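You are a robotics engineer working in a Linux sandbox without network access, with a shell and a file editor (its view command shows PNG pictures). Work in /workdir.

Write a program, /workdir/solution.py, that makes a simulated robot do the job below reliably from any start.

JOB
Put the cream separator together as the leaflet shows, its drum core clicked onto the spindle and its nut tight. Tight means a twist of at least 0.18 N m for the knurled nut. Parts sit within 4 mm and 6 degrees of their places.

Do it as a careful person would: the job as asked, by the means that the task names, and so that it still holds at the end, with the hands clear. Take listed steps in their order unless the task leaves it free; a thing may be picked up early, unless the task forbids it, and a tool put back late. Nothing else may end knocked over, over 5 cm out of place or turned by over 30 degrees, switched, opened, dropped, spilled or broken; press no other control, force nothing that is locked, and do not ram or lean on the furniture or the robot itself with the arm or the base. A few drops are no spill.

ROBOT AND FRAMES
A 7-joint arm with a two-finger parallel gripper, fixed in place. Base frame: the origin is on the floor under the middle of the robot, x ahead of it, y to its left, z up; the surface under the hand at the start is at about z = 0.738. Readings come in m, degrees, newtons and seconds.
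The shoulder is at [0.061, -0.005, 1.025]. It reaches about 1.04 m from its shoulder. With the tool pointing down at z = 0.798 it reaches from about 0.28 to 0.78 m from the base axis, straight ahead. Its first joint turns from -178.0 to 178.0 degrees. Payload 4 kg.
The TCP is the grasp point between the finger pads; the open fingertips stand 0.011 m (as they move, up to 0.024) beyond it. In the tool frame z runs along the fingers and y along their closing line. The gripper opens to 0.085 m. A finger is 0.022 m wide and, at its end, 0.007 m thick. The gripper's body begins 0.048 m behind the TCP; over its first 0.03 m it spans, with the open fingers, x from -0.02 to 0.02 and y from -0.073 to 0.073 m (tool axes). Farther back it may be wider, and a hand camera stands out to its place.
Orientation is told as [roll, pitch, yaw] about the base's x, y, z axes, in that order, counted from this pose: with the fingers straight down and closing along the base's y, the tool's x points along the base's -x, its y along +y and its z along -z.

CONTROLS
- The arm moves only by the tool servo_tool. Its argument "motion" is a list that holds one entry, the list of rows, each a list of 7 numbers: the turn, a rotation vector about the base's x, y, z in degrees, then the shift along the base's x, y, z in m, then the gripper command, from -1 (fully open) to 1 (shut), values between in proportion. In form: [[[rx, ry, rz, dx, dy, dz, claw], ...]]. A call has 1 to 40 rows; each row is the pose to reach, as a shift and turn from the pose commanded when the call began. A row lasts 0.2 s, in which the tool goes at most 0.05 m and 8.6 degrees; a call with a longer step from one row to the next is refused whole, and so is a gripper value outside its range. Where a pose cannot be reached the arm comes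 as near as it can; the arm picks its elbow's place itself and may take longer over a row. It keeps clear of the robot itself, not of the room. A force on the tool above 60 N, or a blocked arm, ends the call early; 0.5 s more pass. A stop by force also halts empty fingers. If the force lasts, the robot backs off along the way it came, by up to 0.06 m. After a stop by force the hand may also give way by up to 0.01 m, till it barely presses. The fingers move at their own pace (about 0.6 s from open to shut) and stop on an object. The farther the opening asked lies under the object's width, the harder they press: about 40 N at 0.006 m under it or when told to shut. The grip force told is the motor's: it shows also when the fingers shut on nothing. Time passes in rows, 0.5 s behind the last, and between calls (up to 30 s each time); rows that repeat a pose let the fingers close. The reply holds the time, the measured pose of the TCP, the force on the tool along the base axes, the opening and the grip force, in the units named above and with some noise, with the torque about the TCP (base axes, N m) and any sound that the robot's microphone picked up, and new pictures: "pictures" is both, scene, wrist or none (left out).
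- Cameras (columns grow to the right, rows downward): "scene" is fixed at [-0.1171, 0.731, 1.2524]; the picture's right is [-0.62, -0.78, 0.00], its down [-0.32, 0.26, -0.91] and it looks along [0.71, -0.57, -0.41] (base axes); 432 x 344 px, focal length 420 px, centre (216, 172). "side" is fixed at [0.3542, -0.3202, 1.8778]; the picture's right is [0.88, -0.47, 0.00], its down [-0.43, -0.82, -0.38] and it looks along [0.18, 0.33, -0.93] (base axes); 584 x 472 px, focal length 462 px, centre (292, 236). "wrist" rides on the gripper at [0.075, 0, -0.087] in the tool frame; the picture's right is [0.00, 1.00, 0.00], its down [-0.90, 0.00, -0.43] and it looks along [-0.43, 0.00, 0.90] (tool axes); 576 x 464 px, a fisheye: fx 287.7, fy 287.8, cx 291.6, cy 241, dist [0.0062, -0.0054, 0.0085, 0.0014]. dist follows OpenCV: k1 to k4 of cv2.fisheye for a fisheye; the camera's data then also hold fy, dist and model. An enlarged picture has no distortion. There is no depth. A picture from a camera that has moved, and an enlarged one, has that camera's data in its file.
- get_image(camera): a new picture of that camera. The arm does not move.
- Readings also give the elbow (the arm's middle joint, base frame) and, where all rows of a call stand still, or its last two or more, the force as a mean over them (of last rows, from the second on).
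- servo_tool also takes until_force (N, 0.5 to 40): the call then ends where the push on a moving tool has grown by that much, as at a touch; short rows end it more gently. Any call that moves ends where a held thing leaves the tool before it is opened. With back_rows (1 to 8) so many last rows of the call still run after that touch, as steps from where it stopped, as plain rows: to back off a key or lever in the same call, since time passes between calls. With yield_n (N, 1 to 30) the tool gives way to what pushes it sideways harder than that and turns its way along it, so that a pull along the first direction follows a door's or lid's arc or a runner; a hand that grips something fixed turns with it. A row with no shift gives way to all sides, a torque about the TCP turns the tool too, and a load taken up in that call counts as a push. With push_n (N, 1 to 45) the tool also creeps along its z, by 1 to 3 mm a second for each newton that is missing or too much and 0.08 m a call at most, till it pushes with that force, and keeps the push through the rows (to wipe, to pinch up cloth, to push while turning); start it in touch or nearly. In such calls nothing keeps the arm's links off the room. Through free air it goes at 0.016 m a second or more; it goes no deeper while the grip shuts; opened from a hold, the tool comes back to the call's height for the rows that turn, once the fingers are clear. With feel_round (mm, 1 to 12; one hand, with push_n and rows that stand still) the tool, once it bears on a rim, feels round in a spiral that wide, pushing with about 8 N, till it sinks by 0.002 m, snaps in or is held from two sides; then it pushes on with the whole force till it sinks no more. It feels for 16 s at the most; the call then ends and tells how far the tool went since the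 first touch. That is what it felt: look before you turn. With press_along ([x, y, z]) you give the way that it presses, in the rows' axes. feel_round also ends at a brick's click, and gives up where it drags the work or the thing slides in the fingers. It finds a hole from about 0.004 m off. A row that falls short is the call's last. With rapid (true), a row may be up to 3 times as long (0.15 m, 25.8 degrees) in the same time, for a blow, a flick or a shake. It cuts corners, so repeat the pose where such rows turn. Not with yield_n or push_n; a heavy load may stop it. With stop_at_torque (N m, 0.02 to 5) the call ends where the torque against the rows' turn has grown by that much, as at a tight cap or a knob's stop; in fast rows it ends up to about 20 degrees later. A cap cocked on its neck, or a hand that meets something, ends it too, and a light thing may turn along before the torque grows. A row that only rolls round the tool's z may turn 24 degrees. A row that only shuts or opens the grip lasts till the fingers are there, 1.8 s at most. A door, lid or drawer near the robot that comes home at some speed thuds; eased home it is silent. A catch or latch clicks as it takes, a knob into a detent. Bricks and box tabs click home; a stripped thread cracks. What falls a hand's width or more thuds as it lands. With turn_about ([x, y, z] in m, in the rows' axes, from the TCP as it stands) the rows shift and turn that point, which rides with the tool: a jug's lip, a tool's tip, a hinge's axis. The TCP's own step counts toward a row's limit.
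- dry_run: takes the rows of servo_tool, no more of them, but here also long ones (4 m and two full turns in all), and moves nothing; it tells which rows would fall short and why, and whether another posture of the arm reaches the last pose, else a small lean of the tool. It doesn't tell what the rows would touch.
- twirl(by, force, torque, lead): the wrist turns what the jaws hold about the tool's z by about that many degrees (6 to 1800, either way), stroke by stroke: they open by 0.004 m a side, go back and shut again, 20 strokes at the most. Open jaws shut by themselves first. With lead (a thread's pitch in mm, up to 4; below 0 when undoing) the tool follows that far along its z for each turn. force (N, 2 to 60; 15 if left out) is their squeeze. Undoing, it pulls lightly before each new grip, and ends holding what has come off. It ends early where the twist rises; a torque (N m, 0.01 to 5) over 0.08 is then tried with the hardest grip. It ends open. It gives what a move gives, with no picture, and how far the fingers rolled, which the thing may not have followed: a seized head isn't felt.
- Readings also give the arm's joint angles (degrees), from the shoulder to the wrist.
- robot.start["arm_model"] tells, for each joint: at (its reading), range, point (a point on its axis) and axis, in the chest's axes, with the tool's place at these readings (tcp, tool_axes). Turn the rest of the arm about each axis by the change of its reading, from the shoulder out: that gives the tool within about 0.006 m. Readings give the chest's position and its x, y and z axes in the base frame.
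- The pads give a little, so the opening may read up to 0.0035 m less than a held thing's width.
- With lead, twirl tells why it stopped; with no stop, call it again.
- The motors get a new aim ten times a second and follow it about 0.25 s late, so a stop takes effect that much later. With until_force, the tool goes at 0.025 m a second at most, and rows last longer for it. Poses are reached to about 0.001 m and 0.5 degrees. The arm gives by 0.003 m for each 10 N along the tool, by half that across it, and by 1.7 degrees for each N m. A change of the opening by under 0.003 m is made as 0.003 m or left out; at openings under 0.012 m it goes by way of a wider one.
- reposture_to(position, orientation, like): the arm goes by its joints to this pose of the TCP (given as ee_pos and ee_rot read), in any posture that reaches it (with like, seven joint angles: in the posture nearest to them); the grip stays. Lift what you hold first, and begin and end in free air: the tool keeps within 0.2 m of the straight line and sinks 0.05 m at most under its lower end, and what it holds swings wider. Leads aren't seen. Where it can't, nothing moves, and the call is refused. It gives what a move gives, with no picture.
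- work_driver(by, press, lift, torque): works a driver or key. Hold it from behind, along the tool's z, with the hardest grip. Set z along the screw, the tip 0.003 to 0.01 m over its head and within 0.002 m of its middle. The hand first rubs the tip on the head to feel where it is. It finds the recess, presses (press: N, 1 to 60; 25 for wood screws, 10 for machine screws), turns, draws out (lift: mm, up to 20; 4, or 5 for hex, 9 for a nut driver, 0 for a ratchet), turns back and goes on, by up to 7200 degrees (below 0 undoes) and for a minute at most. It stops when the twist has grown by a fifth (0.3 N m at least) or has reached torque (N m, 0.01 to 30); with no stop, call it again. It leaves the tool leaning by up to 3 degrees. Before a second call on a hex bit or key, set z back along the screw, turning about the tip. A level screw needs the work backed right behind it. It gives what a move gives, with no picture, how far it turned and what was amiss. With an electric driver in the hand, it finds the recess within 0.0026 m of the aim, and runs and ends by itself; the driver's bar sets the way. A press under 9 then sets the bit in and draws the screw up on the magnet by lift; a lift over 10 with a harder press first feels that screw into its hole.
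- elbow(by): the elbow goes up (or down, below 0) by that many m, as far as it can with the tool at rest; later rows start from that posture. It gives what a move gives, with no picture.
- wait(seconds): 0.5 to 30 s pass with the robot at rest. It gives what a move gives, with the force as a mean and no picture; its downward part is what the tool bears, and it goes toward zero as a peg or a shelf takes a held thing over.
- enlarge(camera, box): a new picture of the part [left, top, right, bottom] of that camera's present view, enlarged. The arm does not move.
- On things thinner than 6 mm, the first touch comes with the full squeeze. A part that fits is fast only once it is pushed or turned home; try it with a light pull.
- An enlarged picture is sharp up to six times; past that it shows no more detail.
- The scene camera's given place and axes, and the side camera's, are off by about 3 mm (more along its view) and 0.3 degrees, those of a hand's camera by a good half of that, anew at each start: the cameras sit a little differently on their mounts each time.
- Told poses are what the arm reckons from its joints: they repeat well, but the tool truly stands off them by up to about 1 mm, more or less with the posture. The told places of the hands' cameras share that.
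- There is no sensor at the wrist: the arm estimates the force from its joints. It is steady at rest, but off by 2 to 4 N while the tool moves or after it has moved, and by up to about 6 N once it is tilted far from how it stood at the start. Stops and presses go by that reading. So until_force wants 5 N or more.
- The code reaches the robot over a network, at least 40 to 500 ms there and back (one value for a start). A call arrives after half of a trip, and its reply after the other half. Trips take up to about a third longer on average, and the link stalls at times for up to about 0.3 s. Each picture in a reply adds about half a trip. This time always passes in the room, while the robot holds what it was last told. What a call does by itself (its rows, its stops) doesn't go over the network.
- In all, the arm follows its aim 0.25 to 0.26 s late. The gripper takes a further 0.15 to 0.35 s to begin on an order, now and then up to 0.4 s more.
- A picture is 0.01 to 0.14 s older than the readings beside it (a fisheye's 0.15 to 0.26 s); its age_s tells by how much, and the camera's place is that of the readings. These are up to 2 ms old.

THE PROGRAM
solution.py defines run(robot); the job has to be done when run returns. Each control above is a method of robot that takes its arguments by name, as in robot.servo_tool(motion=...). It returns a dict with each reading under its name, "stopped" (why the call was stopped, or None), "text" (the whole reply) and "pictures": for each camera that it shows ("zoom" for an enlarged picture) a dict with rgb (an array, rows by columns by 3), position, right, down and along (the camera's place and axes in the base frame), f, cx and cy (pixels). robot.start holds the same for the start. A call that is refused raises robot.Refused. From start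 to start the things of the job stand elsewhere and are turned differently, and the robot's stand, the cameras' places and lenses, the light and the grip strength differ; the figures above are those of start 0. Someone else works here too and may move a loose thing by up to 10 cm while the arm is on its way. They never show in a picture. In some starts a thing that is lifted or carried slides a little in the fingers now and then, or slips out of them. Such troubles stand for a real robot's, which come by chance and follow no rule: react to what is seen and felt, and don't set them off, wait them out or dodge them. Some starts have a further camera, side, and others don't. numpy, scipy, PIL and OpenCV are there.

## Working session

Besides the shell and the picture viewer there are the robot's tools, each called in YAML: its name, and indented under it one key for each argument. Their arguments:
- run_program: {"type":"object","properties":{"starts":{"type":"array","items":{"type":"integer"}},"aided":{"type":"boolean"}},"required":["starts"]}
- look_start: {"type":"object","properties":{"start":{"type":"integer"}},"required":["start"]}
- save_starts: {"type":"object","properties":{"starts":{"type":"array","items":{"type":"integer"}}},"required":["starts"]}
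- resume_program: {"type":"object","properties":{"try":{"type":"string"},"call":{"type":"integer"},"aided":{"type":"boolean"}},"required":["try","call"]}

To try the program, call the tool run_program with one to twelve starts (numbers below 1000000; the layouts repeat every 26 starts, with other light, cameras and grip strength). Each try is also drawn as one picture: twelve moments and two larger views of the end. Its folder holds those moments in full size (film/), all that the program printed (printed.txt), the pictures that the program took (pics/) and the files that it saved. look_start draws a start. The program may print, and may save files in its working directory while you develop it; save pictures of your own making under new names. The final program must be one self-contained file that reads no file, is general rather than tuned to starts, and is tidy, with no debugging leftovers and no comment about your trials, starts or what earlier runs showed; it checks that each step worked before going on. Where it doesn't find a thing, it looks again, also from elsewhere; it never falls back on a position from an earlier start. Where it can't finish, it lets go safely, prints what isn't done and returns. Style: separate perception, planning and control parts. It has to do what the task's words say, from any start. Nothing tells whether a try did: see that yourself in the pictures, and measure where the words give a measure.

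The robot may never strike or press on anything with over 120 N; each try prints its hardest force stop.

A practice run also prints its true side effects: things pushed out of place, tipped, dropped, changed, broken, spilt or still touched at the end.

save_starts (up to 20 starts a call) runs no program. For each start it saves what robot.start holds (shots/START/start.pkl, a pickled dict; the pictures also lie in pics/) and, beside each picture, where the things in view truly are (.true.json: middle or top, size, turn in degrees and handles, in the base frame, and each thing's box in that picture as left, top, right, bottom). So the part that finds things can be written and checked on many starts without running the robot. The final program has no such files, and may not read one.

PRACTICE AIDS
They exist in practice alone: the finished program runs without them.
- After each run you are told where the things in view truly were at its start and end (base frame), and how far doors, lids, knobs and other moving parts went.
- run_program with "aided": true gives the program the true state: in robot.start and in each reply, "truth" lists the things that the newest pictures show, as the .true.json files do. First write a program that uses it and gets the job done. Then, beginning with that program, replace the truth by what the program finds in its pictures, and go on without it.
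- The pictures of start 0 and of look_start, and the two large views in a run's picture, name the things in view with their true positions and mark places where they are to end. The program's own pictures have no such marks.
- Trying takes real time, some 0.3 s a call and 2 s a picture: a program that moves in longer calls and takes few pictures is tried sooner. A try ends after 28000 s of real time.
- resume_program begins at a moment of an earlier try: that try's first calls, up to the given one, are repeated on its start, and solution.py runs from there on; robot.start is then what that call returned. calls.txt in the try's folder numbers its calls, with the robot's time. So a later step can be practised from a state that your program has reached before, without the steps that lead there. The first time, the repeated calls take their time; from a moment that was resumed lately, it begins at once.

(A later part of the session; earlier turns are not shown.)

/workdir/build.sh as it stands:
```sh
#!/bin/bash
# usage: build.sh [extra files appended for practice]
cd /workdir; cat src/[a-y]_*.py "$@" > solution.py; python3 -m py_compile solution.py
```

```bash
cd /workdir && cat src/e_planning.py
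```

```text
# ----------------------------------------------------------------------------------------------
# Planning
# ----------------------------------------------------------------------------------------------

UPPER_ARM, FOREARM, WRIST_TO_TCP = 0.421, 0.314, 0.31
FINGERS_DOWN = np.diag([1.0, -1.0, -1.0])


def hand_axes(heading, lean=0.0, roll=0.0):
    """Fingers down and the camera toward the heading; a lean points the fingers that way too."""
    return turn(Z, heading) @ turn(X, roll) @ turn(Y, -lean) @ FINGERS_DOWN


def arm_coordinates(hand):
    """Radius, bearing, height, twist of the wrist and tilt: the arm moves simply along these."""
    toward, tilt = bearing(hand.p), swing(-Z, hand.R[:, 2])
    twist = wrap(heading_of(tilt.T @ hand.R[:, 0]) - toward)
    return np.array([level_distance(hand.p, SHOULDER), toward, hand.p[2], twist,
                     *turn(Z, -toward) @ Rotation.from_matrix(tilt).as_rotvec()])


def hand_at(coordinates):
    radius, toward, height, twist = coordinates[:4]
    tilt = Rotation.from_rotvec(turn(Z, toward) @ coordinates[4:]).as_matrix()
    return Pose(polar(radius, toward, height), tilt @ hand_axes(toward + twist))


def between(start, end, shares):
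    """Hand poses on the way from start to end, never twisting through the wrist's stop."""
    a, b = arm_coordinates(start), arm_coordinates(end)
    return [hand_at(a + share * (b - a)) for share in shares]


def in_reach(hand, spare=0.015):
    """Whether the arm, with its elbow up, holds that pose with its joints clear of their stops."""
    wrist = hand.p - WRIST_TO_TCP * hand.R[:, 2] - SHOULDER
    stretch = np.linalg.norm(wrist)
    if not 0.27 < stretch < UPPER_ARM + FOREARM - spare or np.hypot(*wrist[:2]) < 0.15:
        return False
    hinge = unit(np.cross(wrist, Z))
    rise = np.arccos((UPPER_ARM ** 2 + stretch ** 2 - FOREARM ** 2) / (2 * UPPER_ARM * stretch))
    forearm = unit(wrist - UPPER_ARM * turn(hinge, np.degrees(rise)) @ unit(wrist))
    bend = angle_between(forearm, hand.R[:, 2])
    twist = angle_between(np.cross(hand.R[:, 2], forearm), hand.R[:, 1])
    return 8 < bend < 110 and twist < 160 and abs(arm_coordinates(hand)[3]) < 160


def viewpoint(point, distance, heading, lean, slant):
    """The hand pose from which the camera sees a point, looking slant degrees along the heading."""
    axes = hand_axes(heading, lean)
    eye = point + distance * turn(Z, heading) @ turn(Y, -slant) @ Z
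    return Pose(eye - axes @ CAMERA.p, axes)


def overlook(radius, toward, height):
    """The hand pose at that place from which the camera looks straight down."""
    return Pose(polar(radius, toward, height), hand_axes(toward, 25))


def front_view(housing):
    return viewpoint(housing.middle, 0.36, bearing(housing.middle), 35, 35)


def resting(seat):
    """A part as it rests on its seat before it is fastened."""
    return seat.shifted(UNFASTENED.get(seat.shape, 0) * Z)


def turn_to(thing, seat):
    """How far a thing has to be turned to face as it should on its seat."""
    return wrap(seat.pose.yaw - thing.pose.yaw, seat.shape.period) if seat.shape.period else 0.0


def misfit(thing, seat):
    """How far a thing is off its seat: under 1 if it sits well."""
    play = {FLOAT: 2.5, STOPPER: 3.8}.get(seat.shape, 3) * MM
    return max(level_distance(thing.middle, seat.middle) / play, abs(turn_to(thing, seat)) / 4,
               abs(thing.middle[2] - seat.middle[2]) / (3.2 * MM), thing.pose.tilt / 4)


def has_arrived(thing, seat):
    """Whether a thing sits well, or well enough to be turned and pressed or screwed home."""
    if seat.shape not in UNFASTENED:
        return misfit(thing, seat) < 1
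    proud = np.clip(thing.pose.p[2] - seat.pose.p[2], 0, UNFASTENED[seat.shape])
    return misfit(thing.spun(turn_to(thing, seat)), seat.shifted(proud * Z)) < 1.5


@dataclass
class Hold:
    """A way to pinch a part, in mm: the radius and height of the place, the part's width there,
    and the height under which the fingertips mustn't come."""

    radius: float
    height: float
    width: float
    floor: float
    slope: float = 0.0
    angles: tuple = range(0, 360, 15)
    play: float = 7.0      # the gap between each pad and the part as the hand comes and goes
    blind: tuple = (0, 0)  # the leans between which the held part's top hides the rest of it
    cost: float = 0.0


OFF_THE_TUBE = range(-45, 226, 15)
HOLDS = {
    CORE: [Hold(0, 74, 19.2, 60)],
    DISC: [Hold(0, 25.5, 30, 21.3)],
    HOOD: [Hold(0, 64.5, 32, 60.3)],
    NUT: [Hold(0, 6.5, 34, 1.8)],
    MILK_SPOUT: [Hold(64, 22, 5, 12, play=5, angles=OFF_THE_TUBE)],
    CREAM_SPOUT: [Hold(64, 22, 5, 12, play=5, angles=OFF_THE_TUBE)],
    CHAMBER: [Hold(0, 56, 76, 45), Hold(36, 60, 4, 49, cost=3)],
    FLOAT: [Hold(0, 20, 14, 14, play=5.5)],
    HOPPER: [Hold(79.5, 63, 3, 48, slope=14)],
    STOPPER: [Hold(0, 88, 32, 78, angles=(90, 270), blind=(25, 50)),
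              Hold(0, 88, 12, 78, angles=(0, 180), blind=(15, 57), cost=0.5)],
}
FALLEN_HOLDS = {
    DISC: [Hold(0, 1, 67, -6, cost=3)],
    HOOD: [Hold(38.5, 12, 3, 3, cost=3)],
    FLOAT: [Hold(0, 6, 58, 0, cost=1)],
    STOPPER: [Hold(0, 50, 9, 43, play=5, cost=2)],
}
LEANS = (0, 10, -10, 20, -20, 30, -30, 38, -38, 45, -45, 52, -52, 60, -60)
HOVER = 0.022
LOW_LIFT = 0.012
UNKNOWN_HEIGHT = 0.29


@dataclass
class Grip:
    """The hand's pose in a part's frame, and the openings on the part and clear of it."""

    shape: Shape
    hand: Pose
    width: float
    opening: float
    blind: bool
    cost: float

    def load(self, hand):
        """The held part, with the hand at that pose."""
        return Thing(self.shape, hand * self.hand.inverse())


def grips(thing, table):
    """All the grips on a resting thing, whether or not there is room for them."""
    points = thing.pose(thing.shape.fine_points)
    for hold in HOLDS[thing.shape] + ([] if thing.upright else FALLEN_HOLDS.get(thing.shape, [])):
        width, depth = hold.width * MM, (hold.height - hold.floor) * MM
        opening = min(width + 2 * hold.play * MM, FULL_OPENING)
        corners = np.array([(x, 0, fingertip(width)) for x in (-11 * MM, 11 * MM)])
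        for angle, side in itertools.product(hold.angles, (0, 180) if hold.radius else (0,)):
            wall = Pose(R=turn(Z, angle)) * Pose(np.array([0, hold.radius, hold.height]) * MM,
                                                 turn(X, -hold.slope) @ turn(Z, side))
            up = (thing.pose * wall).R[2]
            beneath = np.linalg.norm((points - thing.pose(wall.p))[:, :2], axis=1) < 0.02
            floor = max(table + 1.8 * MM, min(points[beneath, 2], default=table) + 0.5 * MM)
            for lean in LEANS if abs(up[1]) < 0.5 else ():
                pitch = lean + np.degrees(np.arctan2(-up[0], up[2]))
                axes = wall.R @ hand_axes(0, pitch)
                toward_low_corner = np.clip(-axes[2, 0] / 0.3, -1, 1) * max(10 * MM - depth, 0)
                hand = Pose(wall.p, axes) * Pose([-toward_low_corner, 0, depth - fingertip(width)])
                hand = hand.shifted(max(hold.floor * MM - hand(corners)[:, 2].min(), 0)
                                    * wall.R[:, 2])
                hand = hand.shifted(max(floor - thing.pose(hand(corners))[:, 2].min(), 0)
                                    * thing.pose.R[2])
                blind = hold.blind[0] < pitch < hold.blind[1]
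                cost = hold.cost + abs(lean) / 12 + 1.5 * blind + 8 * up[1] ** 2
                yield Grip(thing.shape, hand, width, opening, blind, cost)


def attitudes(thing):
    """Groups of axes in which to set a thing down straight ahead of the robot, the best first.

    A fallen part is stood up, or let go of aslant so that it tips onto its foot, or else laid down
    with its top toward the robot.
    """
    yaws, tilt = (0, 60, -60, 120, -120, 180), thing.pose.tilt
    if thing.upright:
        return [[turn(Z, thing.pose.yaw - bearing(thing.middle) + yaw)
                 for yaw in (yaws if thing.shape.period else [0])]]
    lying = turn(Z, 180 - heading_of(thing.pose.R[:, 2])) @ thing.pose.R
    choices = [(rest, yaws) for rest in ([0] if thing.shape is STOPPER else [0, 22, 44])]
    return [[turn(Z, yaw) @ turn(Y, tilt - rest) @ lying for yaw in some]
            for rest, some in [*choices, (min(tilt, 115), yaws[:3])]]


@functools.lru_cache(maxsize=None)
def hand_skin(opening):
    """Points on the hand, and the least gap that each has to keep: the pads may come closest."""
    fingers = finger_blocks(opening)
    skins = [(block.skin(spacing), gap) for blocks, spacing, gap in (
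        (fingers[:2], 4 * MM, 0.3 * MM), (fingers[2:], 8 * MM, 2 * MM),
        ([PALM, *WRIST_BLOCKS], 12 * MM, 6 * MM)) for block in blocks]
    return (np.vstack([points for points, _ in skins]),
            np.concatenate([np.full(len(points), gap) for points, gap in skins]))


def alike(thing):
    """The thing in each of the poses in which it looks the same."""
    return [thing.spun(angle) for angle in np.arange(0, 360, thing.shape.period or 15)]


def droop(shape):
    """How far a held part may come to hang lower than it was taken."""
    return 0.2 * shape.radius


def upward(hand):
    """The way up from a grip that stays between the pads, for each metre of height."""
    way = Z - hand.R[2, 1] * hand.R[:, 1]
    return way / way[2]


def hover(thing, grip):
    """The pose over a grip at which the fingertips are clear of the thing."""
    hand = thing.pose * grip.hand
    lowest = hand(hand_skin(grip.opening)[0])[:, 2].min()
    return hand.shifted((thing.top + HOVER - lowest) * upward(hand))


def poke(point):
    """The most upright pose in reach from which the shut fingertips press down on a point."""
    hands = [Pose(point, hand_axes(bearing(point), lean))
             * Pose([min(lean, 8) * MM, 0, -fingertip(0)]) for lean in (0, 8, 14, 20, 26)]
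    return next((hand for hand in hands if in_reach(hand.shifted(HOVER * Z), 0.02)), hands[-1])


def gap_to(things, points, least=0.0):
    """By how much the points are farther from the things than they have to be."""
    gaps = np.ones(len(points))
    for thing in things:
        near = np.linalg.norm(points - thing.middle, axis=1) < thing.shape.size + 0.03
        gaps[near] = np.minimum(gaps[near], thing.distance(points[near]))
    return np.min(gaps - least)


def skyline(things, margin):
    """A map of the height of the things within a margin of each cell."""
    heights = np.zeros(Chart.SIZE, np.float32)
    for thing in things:
        points = thing.pose(thing.shape.fine_points)
        columns, rows = np.rint(Chart.cells(points)).astype(int).T
        np.maximum.at(heights, (rows % Chart.SIZE[0], columns % Chart.SIZE[1]), points[:, 2])
    return cv2.dilate(heights, Chart.disc(margin))


def arch(start, end, aside, skin, clear):
    """Hand poses along a way that bows aside, high enough to keep the skin's points clear."""
    shares = np.linspace(0, 1, 51)
    way = np.linspace(arm_coordinates(start), arm_coordinates(end), len(shares))
    metres = np.array([1, np.radians(way[:, 0].mean())])
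    outward, round_about = unit((way[-1, :2] - way[0, :2]) * metres)
    way[:, :2] += np.outer(1 - (2 * shares - 1) ** 4, [-round_about, outward]) * aside / metres
    needed = way[:, 2] + [np.max(Chart.read(clear, points) - points[:, 2])
                          for points in (hand_at(place)(skin) for place in way)]
    needed[[0, -1]] = np.maximum(needed[[0, -1]], way[[0, -1], 2])
    needed = np.minimum(np.maximum.accumulate(needed), np.maximum.accumulate(needed[::-1])[::-1])
    gone = np.r_[0, np.cumsum(np.linalg.norm(np.diff(way[:, :2], axis=0) * metres, axis=1))]
    way[:, 2] = np.max(needed - 1.8 * np.abs(gone[:, None] - gone), axis=1)
    return [hand_at(place) for place in way]


def twist_cost(hand):
    return (arm_coordinates(hand)[3] / 120) ** 2


@dataclass(eq=False)
class Transfer:
    """How to take a thing to a goal. aside is the level way by which it is first drawn out from
    under or beside something."""

    grip: Grip
    aside: np.ndarray
    goal: Thing
    cost: float


class Bench:
    """What is known of the workplace: the stack built so far, the loose things, the table top."""

    def __init__(self, housing):
        self.housing = housing
        self.table = housing.pose.p[2]
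        self.stack = [housing]
        self.seats = [Thing(shape, housing.pose * Pose(height * MM * Z, turn(Z, yaw)))
                      for shape, height, yaw in LEAFLET]  # those still to be filled
        self.loose = []
        self.phantoms = []  # things that wide views showed and a close look didn't
        self.top = self.bare = np.zeros(Chart.SIZE, np.uint8)
        self.from_edge = self.from_unknown = np.ones(Chart.SIZE, np.float32)

    def note_bare(self, bare):
        self.bare = bare
        self.top = self.top | Chart.table_top(bare, self.loose + [self.housing])
        self.from_edge = -signed_distance(self.top) * Chart.CELL
        self.from_unknown = signed_distance(Chart.beyond(self.top)) * Chart.CELL

    def after(self, steps):
        """The bench as it will be once so many more seats are filled."""
        later = copy.copy(self)
        later.stack, later.seats = self.stack + self.seats[:steps], self.seats[steps:]
        later.loose = [thing for thing in self.loose
                       if all(thing.shape is not seat.shape for seat in self.seats[:steps])]
        return later

    def others(self, thing=None):
        return [other for other in self.loose + self.stack if other is not thing]

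    def part(self, shape):
        return next((thing for thing in self.loose if thing.shape is shape), None)

    def missing(self):
        """The shapes that are still wanted, and whose places aren't known."""
        wanted, known = (Counter(thing.shape for thing in things)
                         for things in (self.seats, self.loose))
        return list((wanted - known).elements())

    def on_stack(self, thing):
        return level_distance(thing.pose.p, self.housing.pose.p) < 0.03

    def rise_over(self, goal):
        """How far over its goal a part is brought before it is let down."""
        top = max(thing.top for thing in self.stack) if self.on_stack(goal) else self.table
        return top + HOVER + droop(goal.shape) - goal.points[:, 2].min()

    def crowding(self, things, points, least=0.0):
        """The cost of coming near the things or the unknown: infinite where one is touched."""
        gap = gap_to(things, points, least)
        low = points[points[:, 2] < self.table + UNKNOWN_HEIGHT]
        unknown = Chart.read(self.from_unknown, low).min(initial=1.0)
        if gap < 0:
            return np.inf
        return 4 * max(1 - gap / 0.016, 0) ** 3 + 4 * max(1 - unknown / 0.025, 0) ** 2

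    def cost_at(self, thing, grip, rise):
        """How awkward a grip is, with the way so far up from it: infinite if it can't be done."""
        hand = thing.pose * grip.hand
        if not (in_reach(hand) and in_reach(hand.shifted(rise * Z))):
            return np.inf
        skin, least = hand_skin(grip.opening)
        points = hand(skin)
        if np.min(points[:, 2] - least) < self.table or gap_to(self.stack, points, least) < 0:
            return np.inf
        beside = [other for other in self.others(thing)
                  if not (self.on_stack(thing) and other in self.stack)]
        return self.crowding(beside, points, least) + twist_cost(hand) + (not in_reach(hand, 0.03))

    def landing(self, goal, grip, limit=np.inf):
        """The cost of setting a part down in that grip, and the goal as it is best turned."""
        best, rise = None, self.rise_over(goal)
        for turned in sorted(alike(goal), key=lambda thing: twist_cost(thing.pose * grip.hand)):
            if twist_cost(turned.pose * grip.hand) < limit:
                cost = self.cost_at(turned, grip, rise)
                limit, best = (cost, turned) if cost < limit else (limit, best)
        return limit, best

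    def ways_out(self, thing, rising):
        """The level ways that a thing can be drawn before it goes up, each with its cost."""
        away, others = heading_of(thing.middle - self.housing.pose.p), self.others(thing)
        if self.on_stack(thing):
            return [(0.0, np.zeros(3))]
        shaft = np.vstack([thing.points + lift * Z for lift in np.arange(0.01, 0.3, 0.01)])
        grazing = 9.0 if gap_to(others, shaft) > -0.7 * MM else np.inf
        ways = [(min(rising(thing.points), grazing), np.zeros(3))]
        for length, angle in itertools.product((0.02, 0.045, 0.08), range(-90, 91, 30)):
            aside = length * turn(Z, away + angle)[:, 0]
            swept_points = [thing.points + LOW_LIFT * Z + share * aside for share in (0.4, 0.7, 1)]
            worse = self.crowding(others, np.vstack(swept_points)) - self.crowding([], thing.points)
            ways.append((0.8 + 8 * length + max(worse, 0) + rising(swept_points[-1]), aside))
        return sorted(ways, key=lambda way: way[0])[:8]

    def transfer(self, thing, goal):
        """The best way to take a thing to a goal in one grip, or None."""
        others = self.others(thing)
        skylines = [(cost, skyline(others, margin * MM))
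                    for cost, margin in ((np.inf, 3), (2.5, 7), (1.0, 16))]

        def rising(points):
            return 0.0 if self.on_stack(thing) else sum(
                cost for cost, tops in skylines if np.any(Chart.read(tops, points) > points[:, 2]))

        best, ways = Transfer(None, None, None, np.inf), self.ways_out(thing, rising)
        for grip in sorted(grips(thing, self.table), key=lambda grip: grip.cost):
            if grip.cost + ways[0][0] >= best.cost:
                break
            if grip.blind and self.on_stack(goal):
                continue
            hand, (skin, least) = thing.pose * grip.hand, hand_skin(grip.opening)
            points, up = hand(skin), hover(thing, grip).p - hand.p
            taking = grip.cost + self.cost_at(thing, grip, up[2])
            if taking + ways[0][0] >= best.cost or gap_to([thing], points, least) < 0:
                continue
            setting, turned = self.landing(goal, grip, best.cost - taking - ways[0][0])
            for cost, aside in ways if turned else ():
                cost += taking + setting + rising(points + aside)
                if aside.any() and cost < best.cost:
                    cost += max(self.crowding(others, points + aside / 2 + lift, least)
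                                for lift in (LOW_LIFT * Z, up))
                if cost < best.cost and in_reach(hand.shifted(up + aside)):
                    best = Transfer(grip, aside, turned, cost)
        return best if best.grip else None

    def free_places(self, thing, group):
        """The thing at roomy places on the table, in the attitudes of a group, the handiest first.
        The places differ well, and are clear of all that will be built."""
        taken = (skyline(self.others(thing) + self.seats, 3 * MM) > 0).astype(np.uint8)
        room = np.minimum(signed_distance(taken) * Chart.CELL, self.from_edge)
        places, best = [], {}
        for radius, toward in itertools.product(np.arange(0.36, 0.66, 0.025), range(-90, 140, 3)):
            place = polar(radius, toward, self.table)
            from_stack = level_distance(place, self.housing.pose.p)
            if Chart.read(room, place) < thing.shape.radius + 0.01 or from_stack < 0.15:
                continue
            standing = Thing(thing.shape, Pose(place))
            for index, axes in enumerate(group):
                placed = on_table(standing.turned(turn(Z, toward) @ axes), self.table)
                gap = Chart.read(room, placed.points).min()
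                cost = (level_distance(place, thing.middle) + index / 60 - 8 * min(gap, 0.06)
                        - 2 * min(from_stack, 0.24))
                region = index, (radius - 0.35) // 0.1, toward > bearing(self.housing.middle)
                places += [(cost, region, placed)] if gap > 0.012 else []
        for _, region, placed in sorted(places, key=lambda place: place[0]):
            best.setdefault(region, placed)
        return list(best.values())

    def stopover(self, thing):
        """The best way to set a thing down where it is easy to take again, or None."""
        for group in attitudes(thing):
            plans = (self.transfer(thing, place) for place in self.free_places(thing, group)[:14])
            plans = list(itertools.islice(filter(None, plans), 3))
            if plans:
                return min(plans, key=lambda plan: plan.cost + 0.7 * plans.index(plan))
        return None

    def refuge(self, thing, grip):
        """A place on the table where a held thing can be set down, or None."""
        places = (place for group in attitudes(thing) for place in self.free_places(thing, group))
        return next(filter(None, (self.landing(place, grip)[1] for place in places)), None)

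    def hiding_places(self, near):
        """Where a part that went missing near a point may lie: blots on the table come early."""
        tops = skyline(self.others(), 6 * MM)
        area = cv2.morphologyEx(self.top, cv2.MORPH_CLOSE, Chart.disc(0.045))
        blots = cv2.erode(area, Chart.disc(6 * MM)) * (self.bare == 0) * (tops == 0)
        cells = np.dstack(np.indices(Chart.SIZE)[::-1])
        scores = (cv2.GaussianBlur(blots.astype(float), (0, 0), 10) + area
                  - 0.8 * np.linalg.norm(cells - Chart.cells(near), axis=-1) * Chart.CELL)
        for place, _ in Chart.peaks(scores, 24, apart=0.05):
            around = Chart.read(tops, place + 0.02 * spokes(7)[:, :2])
            yield np.append(place, max(np.median(around), self.table))

    def headroom(self, things, floor=STOPPER.height):
        """A map of the height above which the way is clear of the things and of the unknown."""
        heights = np.maximum(skyline(things, 14 * MM), self.table + floor) + 0.02
        unknown = self.from_unknown < -8 * MM
        return np.maximum(heights, unknown * (self.table + UNKNOWN_HEIGHT))

    def surmised(self):
        """All that is known, and what may already rest on the next seat."""
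        return self.others() + [resting(seat) for seat in self.seats[:1]]

    def lookout(self, point, distance, twists):
        """A hand pose in free air from which the camera sees a point, or None."""
        clear, skin = self.headroom(self.surmised()), hand_skin(FULL_OPENING)[0]
        for farther, twist, slant in itertools.product((0, 0.05, 0.11, 0.18), twists, (22, 10)):
            hand = viewpoint(point, distance + farther, bearing(point) + twist, slant + 13, slant)
            points, eye = hand(skin), hand(CAMERA.p)
            if (in_reach(hand) and np.all(Chart.read(clear, points) < points[:, 2])
                    and not any(other.hides(point[None], eye)[0] for other in self.others())):
                return hand
        return None

    def route(self, start, end, grip=None):
        """Hand poses from start to end: up, over all that stands between, and down.

        A load is kept low and over free table, where a fall would do the least harm.
        """
        skin = [hand_skin(grip.opening if grip else FULL_OPENING)[0][::3], hand_skin(0.0)[0][::9]]
        skin = np.vstack(skin + [grip.load(Pose()).points] if grip else skin)
        low = grip and len(self.missing()) < 2
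        clear = self.headroom(self.others() if grip else self.surmised(),
                              0.016 if low else STOPPER.height) + (droop(grip.shape) if grip else 0)
        best, best_cost = None, np.inf
        for aside in (0, 0.06, -0.06, 0.12, -0.12, 0.2, -0.2, 0.28, -0.28):
            poses = [start, *arch(start, end, aside, skin, clear), end]
            lengths = [np.linalg.norm(b.p - a.p) for a, b in zip(poses, poses[1:])]
            risks = [self.risk(grip.load(pose), clear) if grip else 1 for pose in poses[1:]]
            cost = np.dot(lengths, risks)
            cost += cost < best_cost and 3 * sum(not in_reach(pose, 0.005) for pose in poses)
            best, best_cost = (poses[1:], cost) if cost < best_cost else (best, best_cost)
        return best

    def risk(self, load, clear):
        """How bad a fall from there would be: from high up, onto other things, near the edge."""
        points = load.points
        over_others = np.mean(Chart.read(clear, points) > clear[0, 0])
        near_edge = np.clip(1 - Chart.read(self.from_edge, load.middle) / 0.1, 0, 2)
        return 1 + (points[:, 2].min() - self.table) / 0.04 + 4 * over_others + 6 * near_edge
```

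```bash
cd /workdir && cat src/g_control.py src/h_handling.py
```

```text
# ----------------------------------------------------------------------------------------------
# Control
# ----------------------------------------------------------------------------------------------

TOLD_ZERO = np.diag([-1.0, 1.0, -1.0])
ROW_TIME, MOST_ROWS = 0.2, 40
BRISK, CARRYING, SLOW, CREEPING = 0.18, 0.12, 0.06, 0.04  # metres a second
NUT_TORQUE, NUT_LEAD = 0.3, 1.5
MOST_PUSH = 49


class Setback(Exception):
    """A step didn't work out, and may be tried again."""


class Arm:
    """The arm and its gripper, with the newest readings.

    aim is the pose that the arm was last told to hold. After a stop it isn't known, so it is
    reckoned anew from the readings at the ends of the next moves through free air.
    """

    def __init__(self, robot):
        self.robot = robot
        self.heard = []
        self.claw = -1.0
        self.take(robot.start)

    def call(self, control, **arguments):
        try:
            return control(**arguments)
        except self.robot.Refused as refusal:
            raise Setback(f"a call was refused ({refusal})") from refusal

    def take(self, reply, aim=None):
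        axes = Rotation.from_euler("xyz", reply["ee_rot"], degrees=True).as_matrix() @ TOLD_ZERO
        self.pose = Pose(reply["ee_pos"], axes)
        self.force = np.array(reply["contact_force"], float)
        self.opening = reply["gripper_width"]
        if reply.get("heard"):
            self.heard.append(str(reply["heard"]))
        if aim is None or reply["stopped"]:
            self.aim, self.readings = self.pose, 0
        else:
            self.aim = aim
        return reply

    def clicked(self):
        return any("snap" in sound or "click" in sound for sound in self.heard)

    def follow(self, poses, **options):
        """Runs through the poses, one to a row. Tells why it stopped early, if it did."""
        for first in range(0, len(poses), MOST_ROWS):
            stretch = poses[first:first + MOST_ROWS]
            rows = [[*np.degrees(step[3:]), *step[:3], self.claw]
                    for step in map(self.aim.step_to, stretch)]
            reply = self.call(self.robot.servo_tool, motion=[np.array(rows).tolist()], **options)
            if self.take(reply, stretch[-1])["stopped"]:
                return reply["stopped"]
        return None

    def move(self, *stations, speed=BRISK, rest=0):
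        """Goes through free air by way of the stations, easing off and in."""
        way = [self.aim]
        for end in stations:
            way += between(way[-1], end, np.linspace(0, 1, 2 + 20 // len(stations))[1:])
        efforts = np.cumsum([0] + [
            max(np.linalg.norm(b.p - a.p) / (speed * ROW_TIME),
                Rotation.from_matrix(b.R @ a.R.T).magnitude() / np.radians(7.5), 1e-6)
            for a, b in zip(way, way[1:])])
        steps = np.r_[0.3, 0.7, np.ones(int(efforts[-1])), 0.7, 0.3] if efforts[-1] > 0.5 else [1]
        marks = np.cumsum(steps) / np.sum(steps) * efforts[-1]
        columns = np.transpose([arm_coordinates(pose) for pose in way])
        rows = np.transpose([np.interp(marks, efforts, column) for column in columns])
        stopped = self.follow([*map(hand_at, rows)] + [stations[-1]] * rest)
        if stopped or np.linalg.norm(self.aim.p - self.pose.p) > 0.02:
            self.aim, self.readings = self.pose, 0
            raise Setback(stopped or "the arm fell short")
        self.readings += 1
        share = max(1 / self.readings, 0.15)
        self.aim = self.aim.nudged(share * self.aim.step_to(self.pose), self.aim.p)

    def feel_to(self, hand, force=8, step=3 * MM):
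        """Goes straight to that pose, unless it meets that force. Tells how far short it ends."""
        count = int(np.linalg.norm(hand.p - self.aim.p) / step) + 2
        places = np.linspace(self.aim.p, hand.p, count)
        self.follow([Pose(place, hand.R) for place in places[1:]], until_force=force)
        return (hand.p - self.pose.p) @ unit(hand.p - places[0])

    def ease(self):
        """Stops pressing down."""
        self.follow([self.aim.shifted(max(self.pose.p[2] - self.aim.p[2], 0) * Z)])

    def ask_opening(self, opening):
        """Sets the opening that the fingers take during the next move."""
        self.claw = float(np.clip(1 - 2 * opening / FULL_OPENING, -1, 1))

    def grip(self, opening):
        self.ask_opening(opening)
        self.follow([self.aim])

    def screw(self, degrees, torque, lead):
        """Turns what is between the fingers. Tells whether the twist rose to that torque."""
        reply = self.call(self.robot.twirl, by=degrees, force=20, torque=torque, lead=lead)
        self.take(reply)
        self.ask_opening(self.opening)
        return "torque asked for" in (reply["stopped"] or "")

    def unwind(self, hands):
        """Goes to the first of the poses that it can, with the elbow up and the wrist in the middle
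        of its range."""
        for hand in hands:
            angles = Rotation.from_matrix(hand.R @ TOLD_ZERO).as_euler("xyz", degrees=True)
            with contextlib.suppress(self.robot.Refused):
                return self.take(self.robot.reposture_to(
                    position=hand.p.tolist(), orientation=angles.tolist(),
                    like=[bearing(hand.p), 10, 0, 90, 0, 60, 0]))
        raise Setback("the arm finds no way into a working posture")


class Eye:
    """Takes pictures with the hand camera."""

    def __init__(self, arm):
        self.arm = arm
        self.mount = Pose()
        self.lens = Lens(arm.robot.start["pictures"]["wrist"])

    def wide(self):
        picture = self.arm.robot.get_image(camera="wrist")["pictures"]["wrist"]
        return View(picture, self.arm.opening, self.mount)

    def close(self, points, margin=8):
        """An enlarged picture that holds the points."""
        pixels = self.lens((self.arm.pose * CAMERA * self.mount).local(points))
        low, high = (np.clip(corner, 0, self.lens.size)
                     for corner in (pixels.min(0) - margin, pixels.max(0) + margin))
        half = np.maximum((high - low) / 2, 48)
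        middle = np.clip((low + high) / 2, half, self.lens.size - half)
        box = np.r_[middle - half, middle + half].astype(int).tolist()
        reply = self.arm.call(self.arm.robot.enlarge, camera="wrist", box=box)
        return View(reply["pictures"]["zoom"], self.arm.opening, self.mount)




class Handler:
    """Takes, carries, sets down and fastens the parts."""

    def __init__(self, arm, eye, bench):
        self.arm, self.eye, self.bench = arm, eye, bench
        self.grip = None

    def holding(self):
        return self.grip is not None and self.arm.opening > 1.2 * MM

    def go(self, hand):
        """Takes the hand and its load to that pose, over whatever is in the way."""
        self.arm.move(*self.bench.route(self.arm.aim, hand, self.grip),
                      speed=CARRYING if self.grip else BRISK, rest=1)

    def look_at_load(self):
        """Sees how the part sits in the hand, and notes that grip."""
        hand, grip = self.arm.pose, self.grip
        load = grip.load(hand)
        if not grip.blind:
            load = fit_in_hand(load, hand, self.eye.close(load.points, 25))
        if not self.holding() or not (grip.blind or load.match > 0.45):
            raise Setback(f"the {grip.shape.name} isn't in the hand as it was taken")
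        self.grip = replace(grip, hand=load.pose.inverse() * hand)
        return load

    def grasp(self, thing, plan):
        """Looks at a thing once more from close by, and shuts the fingers on it."""
        if plan is None:
            raise Setback(f"there is no way to take the {thing.shape.name}")
        arm, bench, grip = self.arm, self.bench, plan.grip
        arm.ask_opening(grip.opening)
        self.go(hover(thing, grip).shifted(plan.aside))
        view = self.eye.close(thing.points, 15)
        seen = fit_again(thing, view, bench.others(thing))
        if not borne_out(seen, [view]):
            bench.phantoms.append(thing)
            raise Setback(f"the {thing.shape.name} isn't where it was")
        hand, over = seen.pose * grip.hand, hover(seen, grip)
        arm.move(over, over.shifted(-0.014 * upward(hand)), speed=SLOW)
        if arm.feel_to(hand) > 3 * MM:
            raise Setback(f"the fingers met something on their way to the {thing.shape.name}")
        arm.grip(0)
        if abs(arm.opening - grip.width) > 3.5 * MM or arm.opening < 1.2 * MM:
            arm.grip(grip.opening)
            raise Setback(f"the fingers didn't close on the {thing.shape.name}")
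        bench.loose.remove(thing)
        self.grip = grip
        return seen

    def put(self, goal):
        """Lets the load down onto the goal by feel."""
        arm, rise = self.arm, self.bench.rise_over(goal)
        self.go((goal.pose * self.grip.hand).shifted(rise * Z))
        for aside in np.vstack([np.zeros((2, 3)), 1.3 * MM * spokes(4)]):
            self.look_at_load()
            hand = (goal.pose * self.grip.hand).shifted(aside)
            arm.move(hand.shifted((rise - 0.008) * Z), hand.shifted((rise - 0.017) * Z),
                     speed=CREEPING)
            if (arm.feel_to(hand.shifted(-2 * MM * Z)) < 3.7 * MM
                    or self.look_at_load().middle[2] < goal.middle[2] + 2.5 * MM):
                return
            arm.move(arm.aim.shifted((hand.p[2] + rise - arm.aim.p[2]) * Z), speed=CREEPING)
        raise Setback(f"the {goal.shape.name} doesn't go down into its place")

    def let_go(self):
        self.arm.ease()
        self.arm.grip(self.grip.opening)
        self.grip = None
        self.arm.move(self.arm.aim.shifted(0.05 * upward(self.arm.aim)), speed=SLOW)

    def carry(self, thing, plan):
        seen, bench = self.grasp(thing, plan), self.bench
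        lifted = self.arm.aim.shifted(
            (bench.rise_over(seen) if bench.on_stack(seen) else LOW_LIFT) * Z)
        self.arm.move(lifted, lifted.shifted(plan.aside), lifted.shifted(plan.aside + 0.01 * Z),
                      speed=CREEPING)
        self.put(plan.goal)
        self.let_go()

    def empty(self):
        """Gets the hand up and empty: what it still holds is set down on the table."""
        arm = self.arm
        arm.move(arm.aim.shifted(0.03 * (Z if self.grip else upward(arm.aim))), speed=CREEPING)
        if self.holding():
            place = self.bench.refuge(self.grip.load(arm.pose), self.grip)
            if place:
                self.go((place.pose * self.grip.hand).shifted(0.05 * Z))
            height = self.grip.load(arm.aim).points[:, 2].min() - self.bench.table
            arm.feel_to(arm.aim.shifted(-(height + 5 * MM) * Z))
            self.let_go()
        self.grip = None

    def press(self, thing, is_home):
        """Presses on a part's top with shut fingers, harder and harder, until it is home."""
        arm, touch = self.arm, poke(thing.crown)
        arm.ask_opening(0)
        self.go(touch.shifted(HOVER * Z))
        arm.move(touch.shifted(0.004 * Z), speed=SLOW)
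        for depth in np.arange(4, 65, 4) * MM:
            home = is_home(touch.p[2] - arm.pose.p[2])
            stopped = arm.follow([touch.shifted((left - depth) * Z) for left in (2 * MM, 0)])
            if home or stopped or arm.force[2] > MOST_PUSH:
                break
        arm.move(touch.shifted(HOVER * Z), speed=SLOW)

    def click_core(self, core):
        self.press(core, lambda sunk: self.arm.clicked())
        if not self.arm.clicked():
            raise Setback("the drum core didn't click")

    def tighten_nut(self, nut):
        arm, hold = self.arm, HOLDS[NUT][0]
        hand = Pose(nut.pose.p + (hold.floor * MM + fingertip(hold.width * MM)) * Z,
                    hand_axes(bearing(nut.middle)))
        arm.ask_opening((hold.width + 2 * hold.play) * MM)
        self.go(hand.shifted(0.035 * Z))
        arm.move(hand.shifted(0.015 * Z), speed=SLOW)
        if arm.feel_to(hand) > 3 * MM:
            raise Setback("the fingers met something on their way to the nut")
        tight = any(arm.screw(1800, NUT_TORQUE, NUT_LEAD) for _ in range(3))
        arm.move(arm.aim.shifted(0.04 * Z), speed=SLOW)
        if not tight:
            raise Setback("the nut doesn't get tight")

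    def push_stopper(self, stopper, seat):
        """Turns the stopper where it stands until its handle lies right, and pushes it home."""
        if abs(turn_to(stopper, seat)) > 3:
            self.grasp(stopper, self.bench.transfer(stopper, stopper))
            held = self.look_at_load()
            self.arm.move(self.arm.aim.turned(turn(Z, turn_to(held, seat)), held.crown))
            self.let_go()
        way = stopper.pose.p[2] - seat.pose.p[2]
        if way > 2 * MM:
            self.press(stopper, lambda sunk: sunk > way - 2 * MM)

    def fasten(self, thing, seat):
        if thing.shape is CORE:
            self.click_core(thing)
        elif thing.shape is NUT:
            self.tighten_nut(thing)
        else:
            self.push_stopper(thing, seat)


def scan(arm, eye, stations, height):
    """Wide views from these radii and bearings."""
    for radius, toward in stations:
        arm.move(overlook(radius, toward, height), rest=1)
        yield eye.wide()


def find_housing(arm, eye):
    bearings, views = (40, 10, 65, -20, -45, 90, -70), []
    arm.unwind(overlook(radius, toward, TOLD_TABLE + height)
               for radius, height in ((0.36, 0.3), (0.44, 0.26), (0.44, 0.38))
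               for toward in bearings)
    for view in scan(arm, eye, [(0.36, toward) for toward in bearings], TOLD_TABLE + 0.3):
        views.append(view)
        housing = spot_housing(views, TOLD_TABLE) if len(views) > 1 else None
        if housing and housing.match > 0.4:
            return housing
    raise Setback("the motor housing is nowhere to be seen")


def measure_housing(arm, eye):
    """Finds the housing and its label, and learns how the camera sits on the hand."""
    housing = find_housing(arm, eye)
    arm.move(front_view(housing), rest=1)
    label, pads, views = eye.close(housing.points), eye.close(arm.pose(OPEN_PADS.points), 20), []
    for distance, twist, lean, slant in ((0.26, -80, 35, 25), (0.18, -80, 5, 0), (0.17, 0, 25, 10),
                                         (0.18, 80, 5, 0), (0.26, 80, 35, 25)):
        hand = viewpoint(housing.crown, distance, bearing(housing.middle) + twist, lean, slant)
        if in_reach(hand):
            arm.move(hand, rest=1)
            views.append(eye.close(housing.points[HOUSING.points[:, 2] > 0.07]))
    mount, housing = calibrate(housing, views, pads)
    label.camera = label.told * mount
    faced = face_housing(label, housing)
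    if housing.match < 0.5 or faced.match < 0.3:
        raise Setback("the motor housing and its label can't be made out")
    eye.mount = mount
    return faced


class Scout:
    """Moves the camera about, to find the loose parts and to check the stack."""

    def __init__(self, arm, eye, bench):
        self.arm, self.eye, self.bench = arm, eye, bench
        self.patterns = itertools.cycle([(0, 1), (0.04, 0.85), (-0.03, 1.2)])

    def go(self, hand):
        self.arm.ask_opening(FULL_OPENING)
        self.arm.move(*self.bench.route(self.arm.aim, hand), rest=1)

    def inspect(self, expected):
        """Looks at a part from two sides. Tells how it stands, or None if it isn't there."""
        top, views = np.append(expected.middle[:2], expected.top + 2 * MM), []
        for side in (-1, 1):
            hand = self.bench.lookout(top, 0.19 + expected.shape.size / 2,
                                      side * np.array([50, 30, 85, 120, 15]))
            if hand:
                self.go(hand)
                views.append(self.eye.close(expected.points, 20))
        others = self.bench.others(expected)
        thing = fit_freely(expected, views, others) if views else None
        return thing if thing and borne_out(thing, views) and not is_among(thing, others) else None

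    def check_seat(self):
        """Notes and tells what rests on the next seat."""
        bench, seat = self.bench, self.bench.seats[0]
        bench.loose = [thing for thing in bench.loose if not bench.on_stack(thing)]
        thing = self.inspect(seat.shifted(UNFASTENED.get(seat.shape, 0) / 2 * Z))
        if thing is None or thing.pose.p[2] < seat.pose.p[2] - 4.5 * MM:
            return None
        bench.loose.insert(0, thing)
        return thing

    def chart_table(self):
        """Wide views of the table, from other places each time."""
        bench, (shift, spread) = self.bench, next(self.patterns)
        stations = [(radius + shift, bearing(bench.housing.middle) + aside * spread)
                    for radius, aside in ((0.36, 4), (0.36, -18), (0.36, -42), (0.62, -42),
                                          (0.62, -20), (0.62, 2), (0.62, 22), (0.36, 28))]
        height = max(bench.table + 0.31, *(thing.top + 0.05 for thing in bench.surmised()))
        self.go(overlook(*stations[0], height))
        return Chart(list(scan(self.arm, self.eye, stations, height)))

    def glimpses(self, shape, near):
        """Looks closely at one place after another, and tells of each thing like that shape."""
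        for place in self.bench.hiding_places(near):
            hand = self.bench.lookout(place + 0.012 * Z, 0.3, (0, 50, -50, 100, -100))
            if hand:
                self.go(hand)
                view = self.eye.close(place + (0.045 + shape.size) * spokes(8))
                thing = spot_fallen(shape, view, place, self.bench.others())
                if borne_out(thing, [view]):
                    yield thing

    def search(self):
        """Finds the loose things afresh."""
        bench, near, former = self.bench, self.arm.pose.p, self.bench.loose
        seated, chart = self.check_seat(), self.chart_table()
        bench.loose = [seated] if seated else []
        found = take_stock(chart, bench.table, bench.missing() + [STAND], bench.others(),
                           bench.phantoms)
        bench.loose += [thing for thing in found if thing.upright]
        bench.note_bare(chart.bare(bench.table))
        for shape in bench.missing():
            hints = [thing for thing in found + former
                     if thing.shape is shape and not is_among(thing, bench.loose)]
            sightings = map(self.inspect, itertools.chain(hints, self.glimpses(shape, near)))
            bench.loose[:0] = itertools.islice(filter(None, sightings), 1)

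    def review(self):
        """Looks at the parts that only rest on the stack, from the bottom up. Tells each seat, and
        what is seen on it."""
        bench = self.bench
        built = [thing.shape for thing in bench.others() if bench.on_stack(thing)]
        for seat in (seat for seat in bench.stack if seat.shape in COVERS):
            if COVERS[seat.shape] not in built:
                yield seat, self.inspect(seat)
            elif seat.shape in SPOUTS:
                self.go(front_view(bench.housing))
                yield seat, fit_spin(seat, [self.eye.close(seat.points)], [], bench.others(seat))
            elif seat.shape is FLOAT and STOPPER not in built:
                self.go(viewpoint(seat.crown, 0.23, bearing(seat.crown), 25, 0))
                yield seat, seat.shifted(stem_offset(self.eye.close(seat.crown[None]), seat))

    def first_fault(self):
        """The lowest seat whose part has been knocked out of place, or None."""
        return next((seat for seat, thing in self.review()
                     if thing is None or misfit(thing, seat) > 1.1), None)
```

```bash
cd /workdir && cat src/j_job.py src/z_debug.py; cat dev/ed.py; cat dev/showm.py; cat dev/show.py; cat dev/lib.py
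```

```text
# ----------------------------------------------------------------------------------------------
# Job
# ----------------------------------------------------------------------------------------------

MOST_SETBACKS = 7  # in a row
MOST_STEPS = 30


def persist(step):
    """Tries a step until it works. The step is told whether an earlier attempt went wrong."""
    for attempt in range(MOST_SETBACKS):
        try:
            return step(attempt > 0)
        except Setback as trouble:
            print(f"Setback: {trouble}.")
    raise Setback("too many setbacks in a row")


class Job:
    """Builds the separator part by part."""

    def __init__(self, robot):
        arm = self.arm = Arm(robot)
        eye = Eye(arm)
        self.bench = Bench(persist(lambda again: measure_housing(arm, eye)))
        self.handler, self.scout = Handler(arm, eye, self.bench), Scout(arm, eye, self.bench)

    def find(self, shape):
        thing = self.bench.part(shape)
        if thing is None:
            raise Setback(f"the {shape.name} is nowhere to be seen")
        return thing

    def set_aside(self, thing, plan):
        self.handler.carry(thing, plan)
        self.bench.loose.insert(0, plan.goal)
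        if not plan.goal.upright:
            self.scout.search()

    def make_room(self):
        """Moves away each part that the stack would shut in by the time that it is due."""
        bench = self.bench
        for index, seat in list(enumerate(bench.seats))[1:]:
            thing = bench.part(seat.shape)
            if thing and level_distance(thing.middle, seat.middle) < 0.25:
                later = bench.after(index).transfer(thing, seat) if thing.upright else None
                if later is None or later.cost > 8:
                    plan = bench.stopover(thing)
                    if plan and (later is None or plan.cost < later.cost - 3):
                        self.set_aside(thing, plan)

    def bring(self, seat):
        """Brings a part onto the stack, by way of the table if one grip won't do."""
        for _ in range(4):
            thing = self.find(seat.shape)
            plan = self.bench.transfer(thing, resting(seat)) if thing.pose.tilt < 40 else None
            if plan:
                self.arm.heard.clear()
                return self.handler.carry(thing, plan)
            self.set_aside(thing, self.bench.stopover(thing))
        raise Setback(f"no grip brings the {seat.shape.name} to its seat")

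    def clear_seat(self):
        """Sets aside the part that lies on the next seat, if one does."""
        thing = self.bench.part(self.bench.seats[0].shape)
        if thing and self.bench.on_stack(thing):
            self.set_aside(thing, self.bench.stopover(thing))

    def mend(self):
        """Takes the stack down to the lowest part that has been knocked out of place."""
        bench = self.bench
        while True:
            if bench.seats[0].shape is HOPPER:
                self.clear_seat()
            fault = self.scout.first_fault()
            if fault is None:
                return
            print(f"The {fault.shape.name} has shifted, and is fitted anew.")
            while fault in bench.stack:
                self.clear_seat()
                bench.seats.insert(0, bench.stack.pop())
                self.scout.check_seat()

    def fit_next(self, again):
        """One attempt at the leaflet's next step; again tells that an earlier one went wrong."""
        bench, seat = self.bench, self.bench.seats[0]
        if again:
            self.handler.empty()
        if again or bench.part(seat.shape) is None:
            self.scout.search()
        thing = self.find(seat.shape)
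        if not has_arrived(thing, seat):
            if again or seat.shape is STOPPER:
                self.mend()
                seat = bench.seats[0]
            if seat.shape in (MILK_SPOUT, HOPPER):
                self.make_room()
            self.bring(seat)
            thing = self.scout.check_seat()
        if seat.shape in UNFASTENED and thing and has_arrived(thing, seat):
            self.handler.fasten(thing, seat)
            thing = self.scout.check_seat()
        if thing is None or misfit(thing, seat) > 1:
            raise Setback(f"the {seat.shape.name} doesn't sit as it should")
        bench.loose.remove(thing)
        bench.stack.append(bench.seats.pop(0))

    def build(self):
        """Goes through the leaflet and draws the hand back. Tells which seats aren't in order."""
        bench, fault = self.bench, None
        with contextlib.suppress(Setback):
            for _ in range(MOST_STEPS):
                if bench.seats:
                    persist(self.fit_next)
            fault = persist(lambda again: self.scout.first_fault())
        with contextlib.suppress(Setback):
            persist(lambda again: self.handler.empty())
            self.scout.go(overlook(0.33, bearing(bench.housing.middle), bench.table + 0.33))
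        return [fault] * bool(fault) + bench.seats


def run(robot):
    try:
        undone = [seat.shape for seat in Job(robot).build()]
    except Setback:
        undone = [shape for shape, _, _ in LEAFLET]
    if undone:
        print("Not done:", ", ".join(shape.name for shape in undone))
    else:
        print("The cream separator is put together.")


import pickle as _pk, time as _tm, builtins as _bi
LOG = []
def note(*a):
    open('notes.txt', 'a').write(' '.join('[' + ' '.join('%.1f' % v for v in x) + ']' if isinstance(x, np.ndarray) else ('%.2f' % x if isinstance(x, float) else str(x)) for x in a) + '\n')
def print(*a):
    note('!!', *a); _bi.print(*[str(x)[:110] for x in a])
_view_init = View.__init__
def _vi(self, picture, opening, mount):
    _view_init(self, picture, opening, mount)
    self.index = len(LOG)
    LOG.append(dict(picture, w=opening, mount=(mount.p, mount.R), fits=[]))
View.__init__ = _vi
def mark(view, thing, label=''):
    LOG[view.index]['fits'].append((label, thing.shape.name, thing.pose.p, thing.pose.R, thing.match))
def rv(R): return Rotation.from_matrix(R).as_rotvec(degrees=True)
def _wrap(owner, name, after):
    f = owner[name] if isinstance(owner, dict) else getattr(owner, name)
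    def g(*a, **k):
        t0 = _tm.process_time(); r = f(*a, **k); _S['dt'] = _tm.process_time() - t0; after(r, *a, **k); return r
    owner.__setitem__(name, g) if isinstance(owner, dict) else setattr(owner, name, g)
_S = {}
def _take(r, s, reply, aim=None):
    _S['reply'] = reply
    if 'joint angles' in reply and aim is None: note('  joints', np.array(reply['joint angles']))
    if 'fingers rolled' in reply: note('  twirl t', reply['t'], reply['fingers rolled'], reply['strokes'], s.pose.p * 1e3, reply['stopped'], reply.get('heard', ''))
_wrap(Arm, 'take', _take)
_wrap(Arm, 'follow', lambda r, s, poses, **o: note('    t', _S['reply']['t'], 'n', len(poses), 'feel' if o else '', 'p', s.pose.p * 1e3, 'err', (s.pose.p - poses[-1].p) * 1e3, 'F', s.force, 'w %.1f' % (s.opening * 1e3), (r or '')[:75], 'HEARD ' + str(_S['reply']['heard']) if _S['reply'].get('heard') else ''))
def _co(h):
    c = arm_coordinates(h); return 'r%.2f tw%.0f lean%.0f' % (c[0], c[3], np.degrees(np.linalg.norm(c[4:])))
_wrap(Bench, 'transfer', lambda r, s, t, g: s.on_stack(g) and note('plan', t.shape.name, 'n', len(s.stack), *(['None'] if r is None else [_co(t.pose * r.grip.hand), '->', _co(r.goal.pose * r.grip.hand), 'aside', r.aside * 1e3, 'cost', float(r.cost)]), 'cpu', _S['dt']))
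_G = globals()
_wrap(_G, 'fit_again', lambda r, t, v, o: (mark(v, r, 'pick'), note('  seen', v.index, (r.pose.p - t.pose.p) * 1e3, wrap(r.pose.yaw - t.pose.yaw), 'm', r.match)))
_wrap(_G, 'fit_in_hand', lambda r, g, h, v: (mark(v, r, 'held'), note('  held', v.index, (r.pose(g.pose.local(h(.016 * Z))) - h(.016 * Z)) @ h.R * 1e3, rv(r.pose.R @ g.pose.R.T) @ h.R, 'm', r.match)))
_wrap(_G, 'fit_freely', lambda r, g, V, o: ([mark(v, r, 'insp') for v in V], note('  insp', g.shape.name, V[0].index, (r.pose.p - g.pose.p) * 1e3, 'tilt', r.pose.tilt, 'yaw', wrap(r.pose.yaw - g.pose.yaw), 'm', r.match, 'cpu', _S['dt'])))
_wrap(_G, 'take_stock', lambda r, c, *a: note('stock', c.views[0].index, *['%s %.0f,%.0f %.2f' % (t.shape.name.split()[-1], *t.pose.p[:2] * 1e3, t.match) for t in r], 'cpu', _S['dt']))
_wrap(_G, 'spot_housing', lambda r, *a: r and note('spot housing', r.pose.p * 1e3, r.match))
_wrap(_G, 'face_housing', lambda r, v, h: (mark(v, r, 'label'), note('housing', r.pose.p * 1e3, r.pose.yaw, r.match, h.match)))
_wrap(_G, 'spot_fallen', lambda r, sh, v, p, o: (mark(v, r, 'hunt'), note('  hunt', sh.name, v.index, p * 1e3, r.middle * 1e3, 'tilt', r.pose.tilt, 'm', r.match, 'cpu', _S['dt'])))
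_wrap(_G, 'stem_offset', lambda r, v, s: (mark(v, s.shifted(r), 'peer'), note('  peer', v.index, r * 1e3)))
_wrap(_G, 'fit_spin', lambda r, t, V, f, o=(): len(f) or (mark(V[0], r, 'tube'), note('  tube', V[0].index, wrap(r.pose.yaw - t.pose.yaw), 'm', r.match)))
_wrap(Bench, 'stopover', lambda r, s, t: note('stopover', t.shape.name, 'tilt', t.pose.tilt, *(['None'] if r is None else [_co(t.pose * r.grip.hand), '->', _co(r.goal.pose * r.grip.hand), r.goal.middle * 1e3, 'tilt', r.goal.pose.tilt, 'w', r.grip.width * 1e3, 'cost', float(r.cost)]), 'cpu', _S['dt']))
_run = run
def run(robot):
    try: _run(robot)
    except Exception:
        import traceback; note(traceback.format_exc()); raise
    finally:
        note('end cpu', _tm.process_time(), 'pictures', len(LOG))
        _pk.dump(LOG, open('log.pkl', 'wb'))
import glob
def sub(old,new,count=1):
    hits=[p for p in glob.glob('/workdir/src/*.py') if old in open(p).read()]
    assert len(hits)==1,(len(hits),old[:60])
    s=open(hits[0]).read(); assert s.count(old)==count,(s.count(old),old[:60]); open(hits[0],'w').write(s.replace(old,new))
def span(start,end,new):
    hits=[p for p in glob.glob('/workdir/src/[a-y]*.py') if start in open(p).read()]
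    assert len(hits)==1,(len(hits),start)
    s=open(hits[0]).read(); assert s.count(start)==1,start; a=s.index(start); b=s.index(end,a+1) if end else len(s); open(hits[0],'w').write(s[:a]+new+s[b:])
from show import *
# usage: showm.py size raw|fit run:idx,idx run:idx ...
size=int(sys.argv[1]); ims=[]
for a in sys.argv[3:]:
    run,idx=a.split(':'); L=load(run.replace('s','_start'))
    for i in map(int,idx.split(',')):
        p=L[i]
        im=draw(vw(p),[Thing(SH[f[1]],Pose(f[2],f[3])) for f in p['fits'][-1:] if sys.argv[2]=='fit'])
        im=cv2.copyMakeBorder(im,0,576-im.shape[0],0,576-im.shape[1],0)
        cv2.putText(im,f"{run} {i} "+' '.join('%s %.2f'%(f[0],f[4]) for f in p['fits'][-1:]),(5,28),0,1,(255,255,0),2); ims.append(im)
    del L
mont(ims,'/workdir/my/t.jpg',min(len(ims),1800//size),(size,size))
from lib import *
import sys
def load(run):
    d=glob.glob(f'/workdir/runs/{run}')[0]; return pickle.load(open(d+'/log.pkl','rb'))
SH={s.name:s for s in list(globals().values()) if isinstance(s,Shape)}
def vw(p): return View(p,p['w'],Pose(*p['mount']))
if __name__=='__main__':
    L=load(sys.argv[1]); ims=[]; sel=sys.argv[2].split(','); size=int(sys.argv[3]) if len(sys.argv)>3 else 320
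    for i,p in enumerate(L):
        if str(i) in sel or any(f[0] in sel for f in p['fits']):
            im=draw(vw(p),[Thing(SH[f[1]],Pose(f[2],f[3])) for f in p['fits'][-1:] if len(sys.argv)<5])
            im=cv2.copyMakeBorder(im,0,576-im.shape[0],0,576-im.shape[1],0)
            cv2.putText(im,f"{i} "+' '.join('%s %.2f'%(f[0],f[4]) for f in p['fits'][-1:]),(5,28),0,1,(255,255,0),2); ims.append(im)
    mont(ims,'/workdir/my/t.jpg',min(len(ims),1800//size),(size,size))
import glob,pickle,time
for _f in sorted(glob.glob('/workdir/src/[a-y]_*.py')): exec(compile(open(_f).read(),_f,'exec'))
from mont import mont
def mountpose(m): return Pose(np.array(m[:3])*1e-3,Rotation.from_rotvec(np.array(m[3:])*1e-3).as_matrix())
def draw(view,things,others=(),scale=1):
    im=cv2.resize(view.rgb.astype(np.uint8),None,fx=scale,fy=scale,interpolation=cv2.INTER_CUBIC)
    for t in things:
        for tr in lay_over(t,[view],[o for o in others if o is not t]):
            for p,h in zip(tr.pixels,tr.hits()): cv2.circle(im,(int((p[0]+.5)*scale*8-4),int((p[1]+.5)*scale*8-4)),7,(0,255,0) if h else (255,0,255),-1,cv2.LINE_AA,3)
    return im
```

```bash
cd /workdir && ./build.sh src/z_debug.py
```

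```text
(no output)
```

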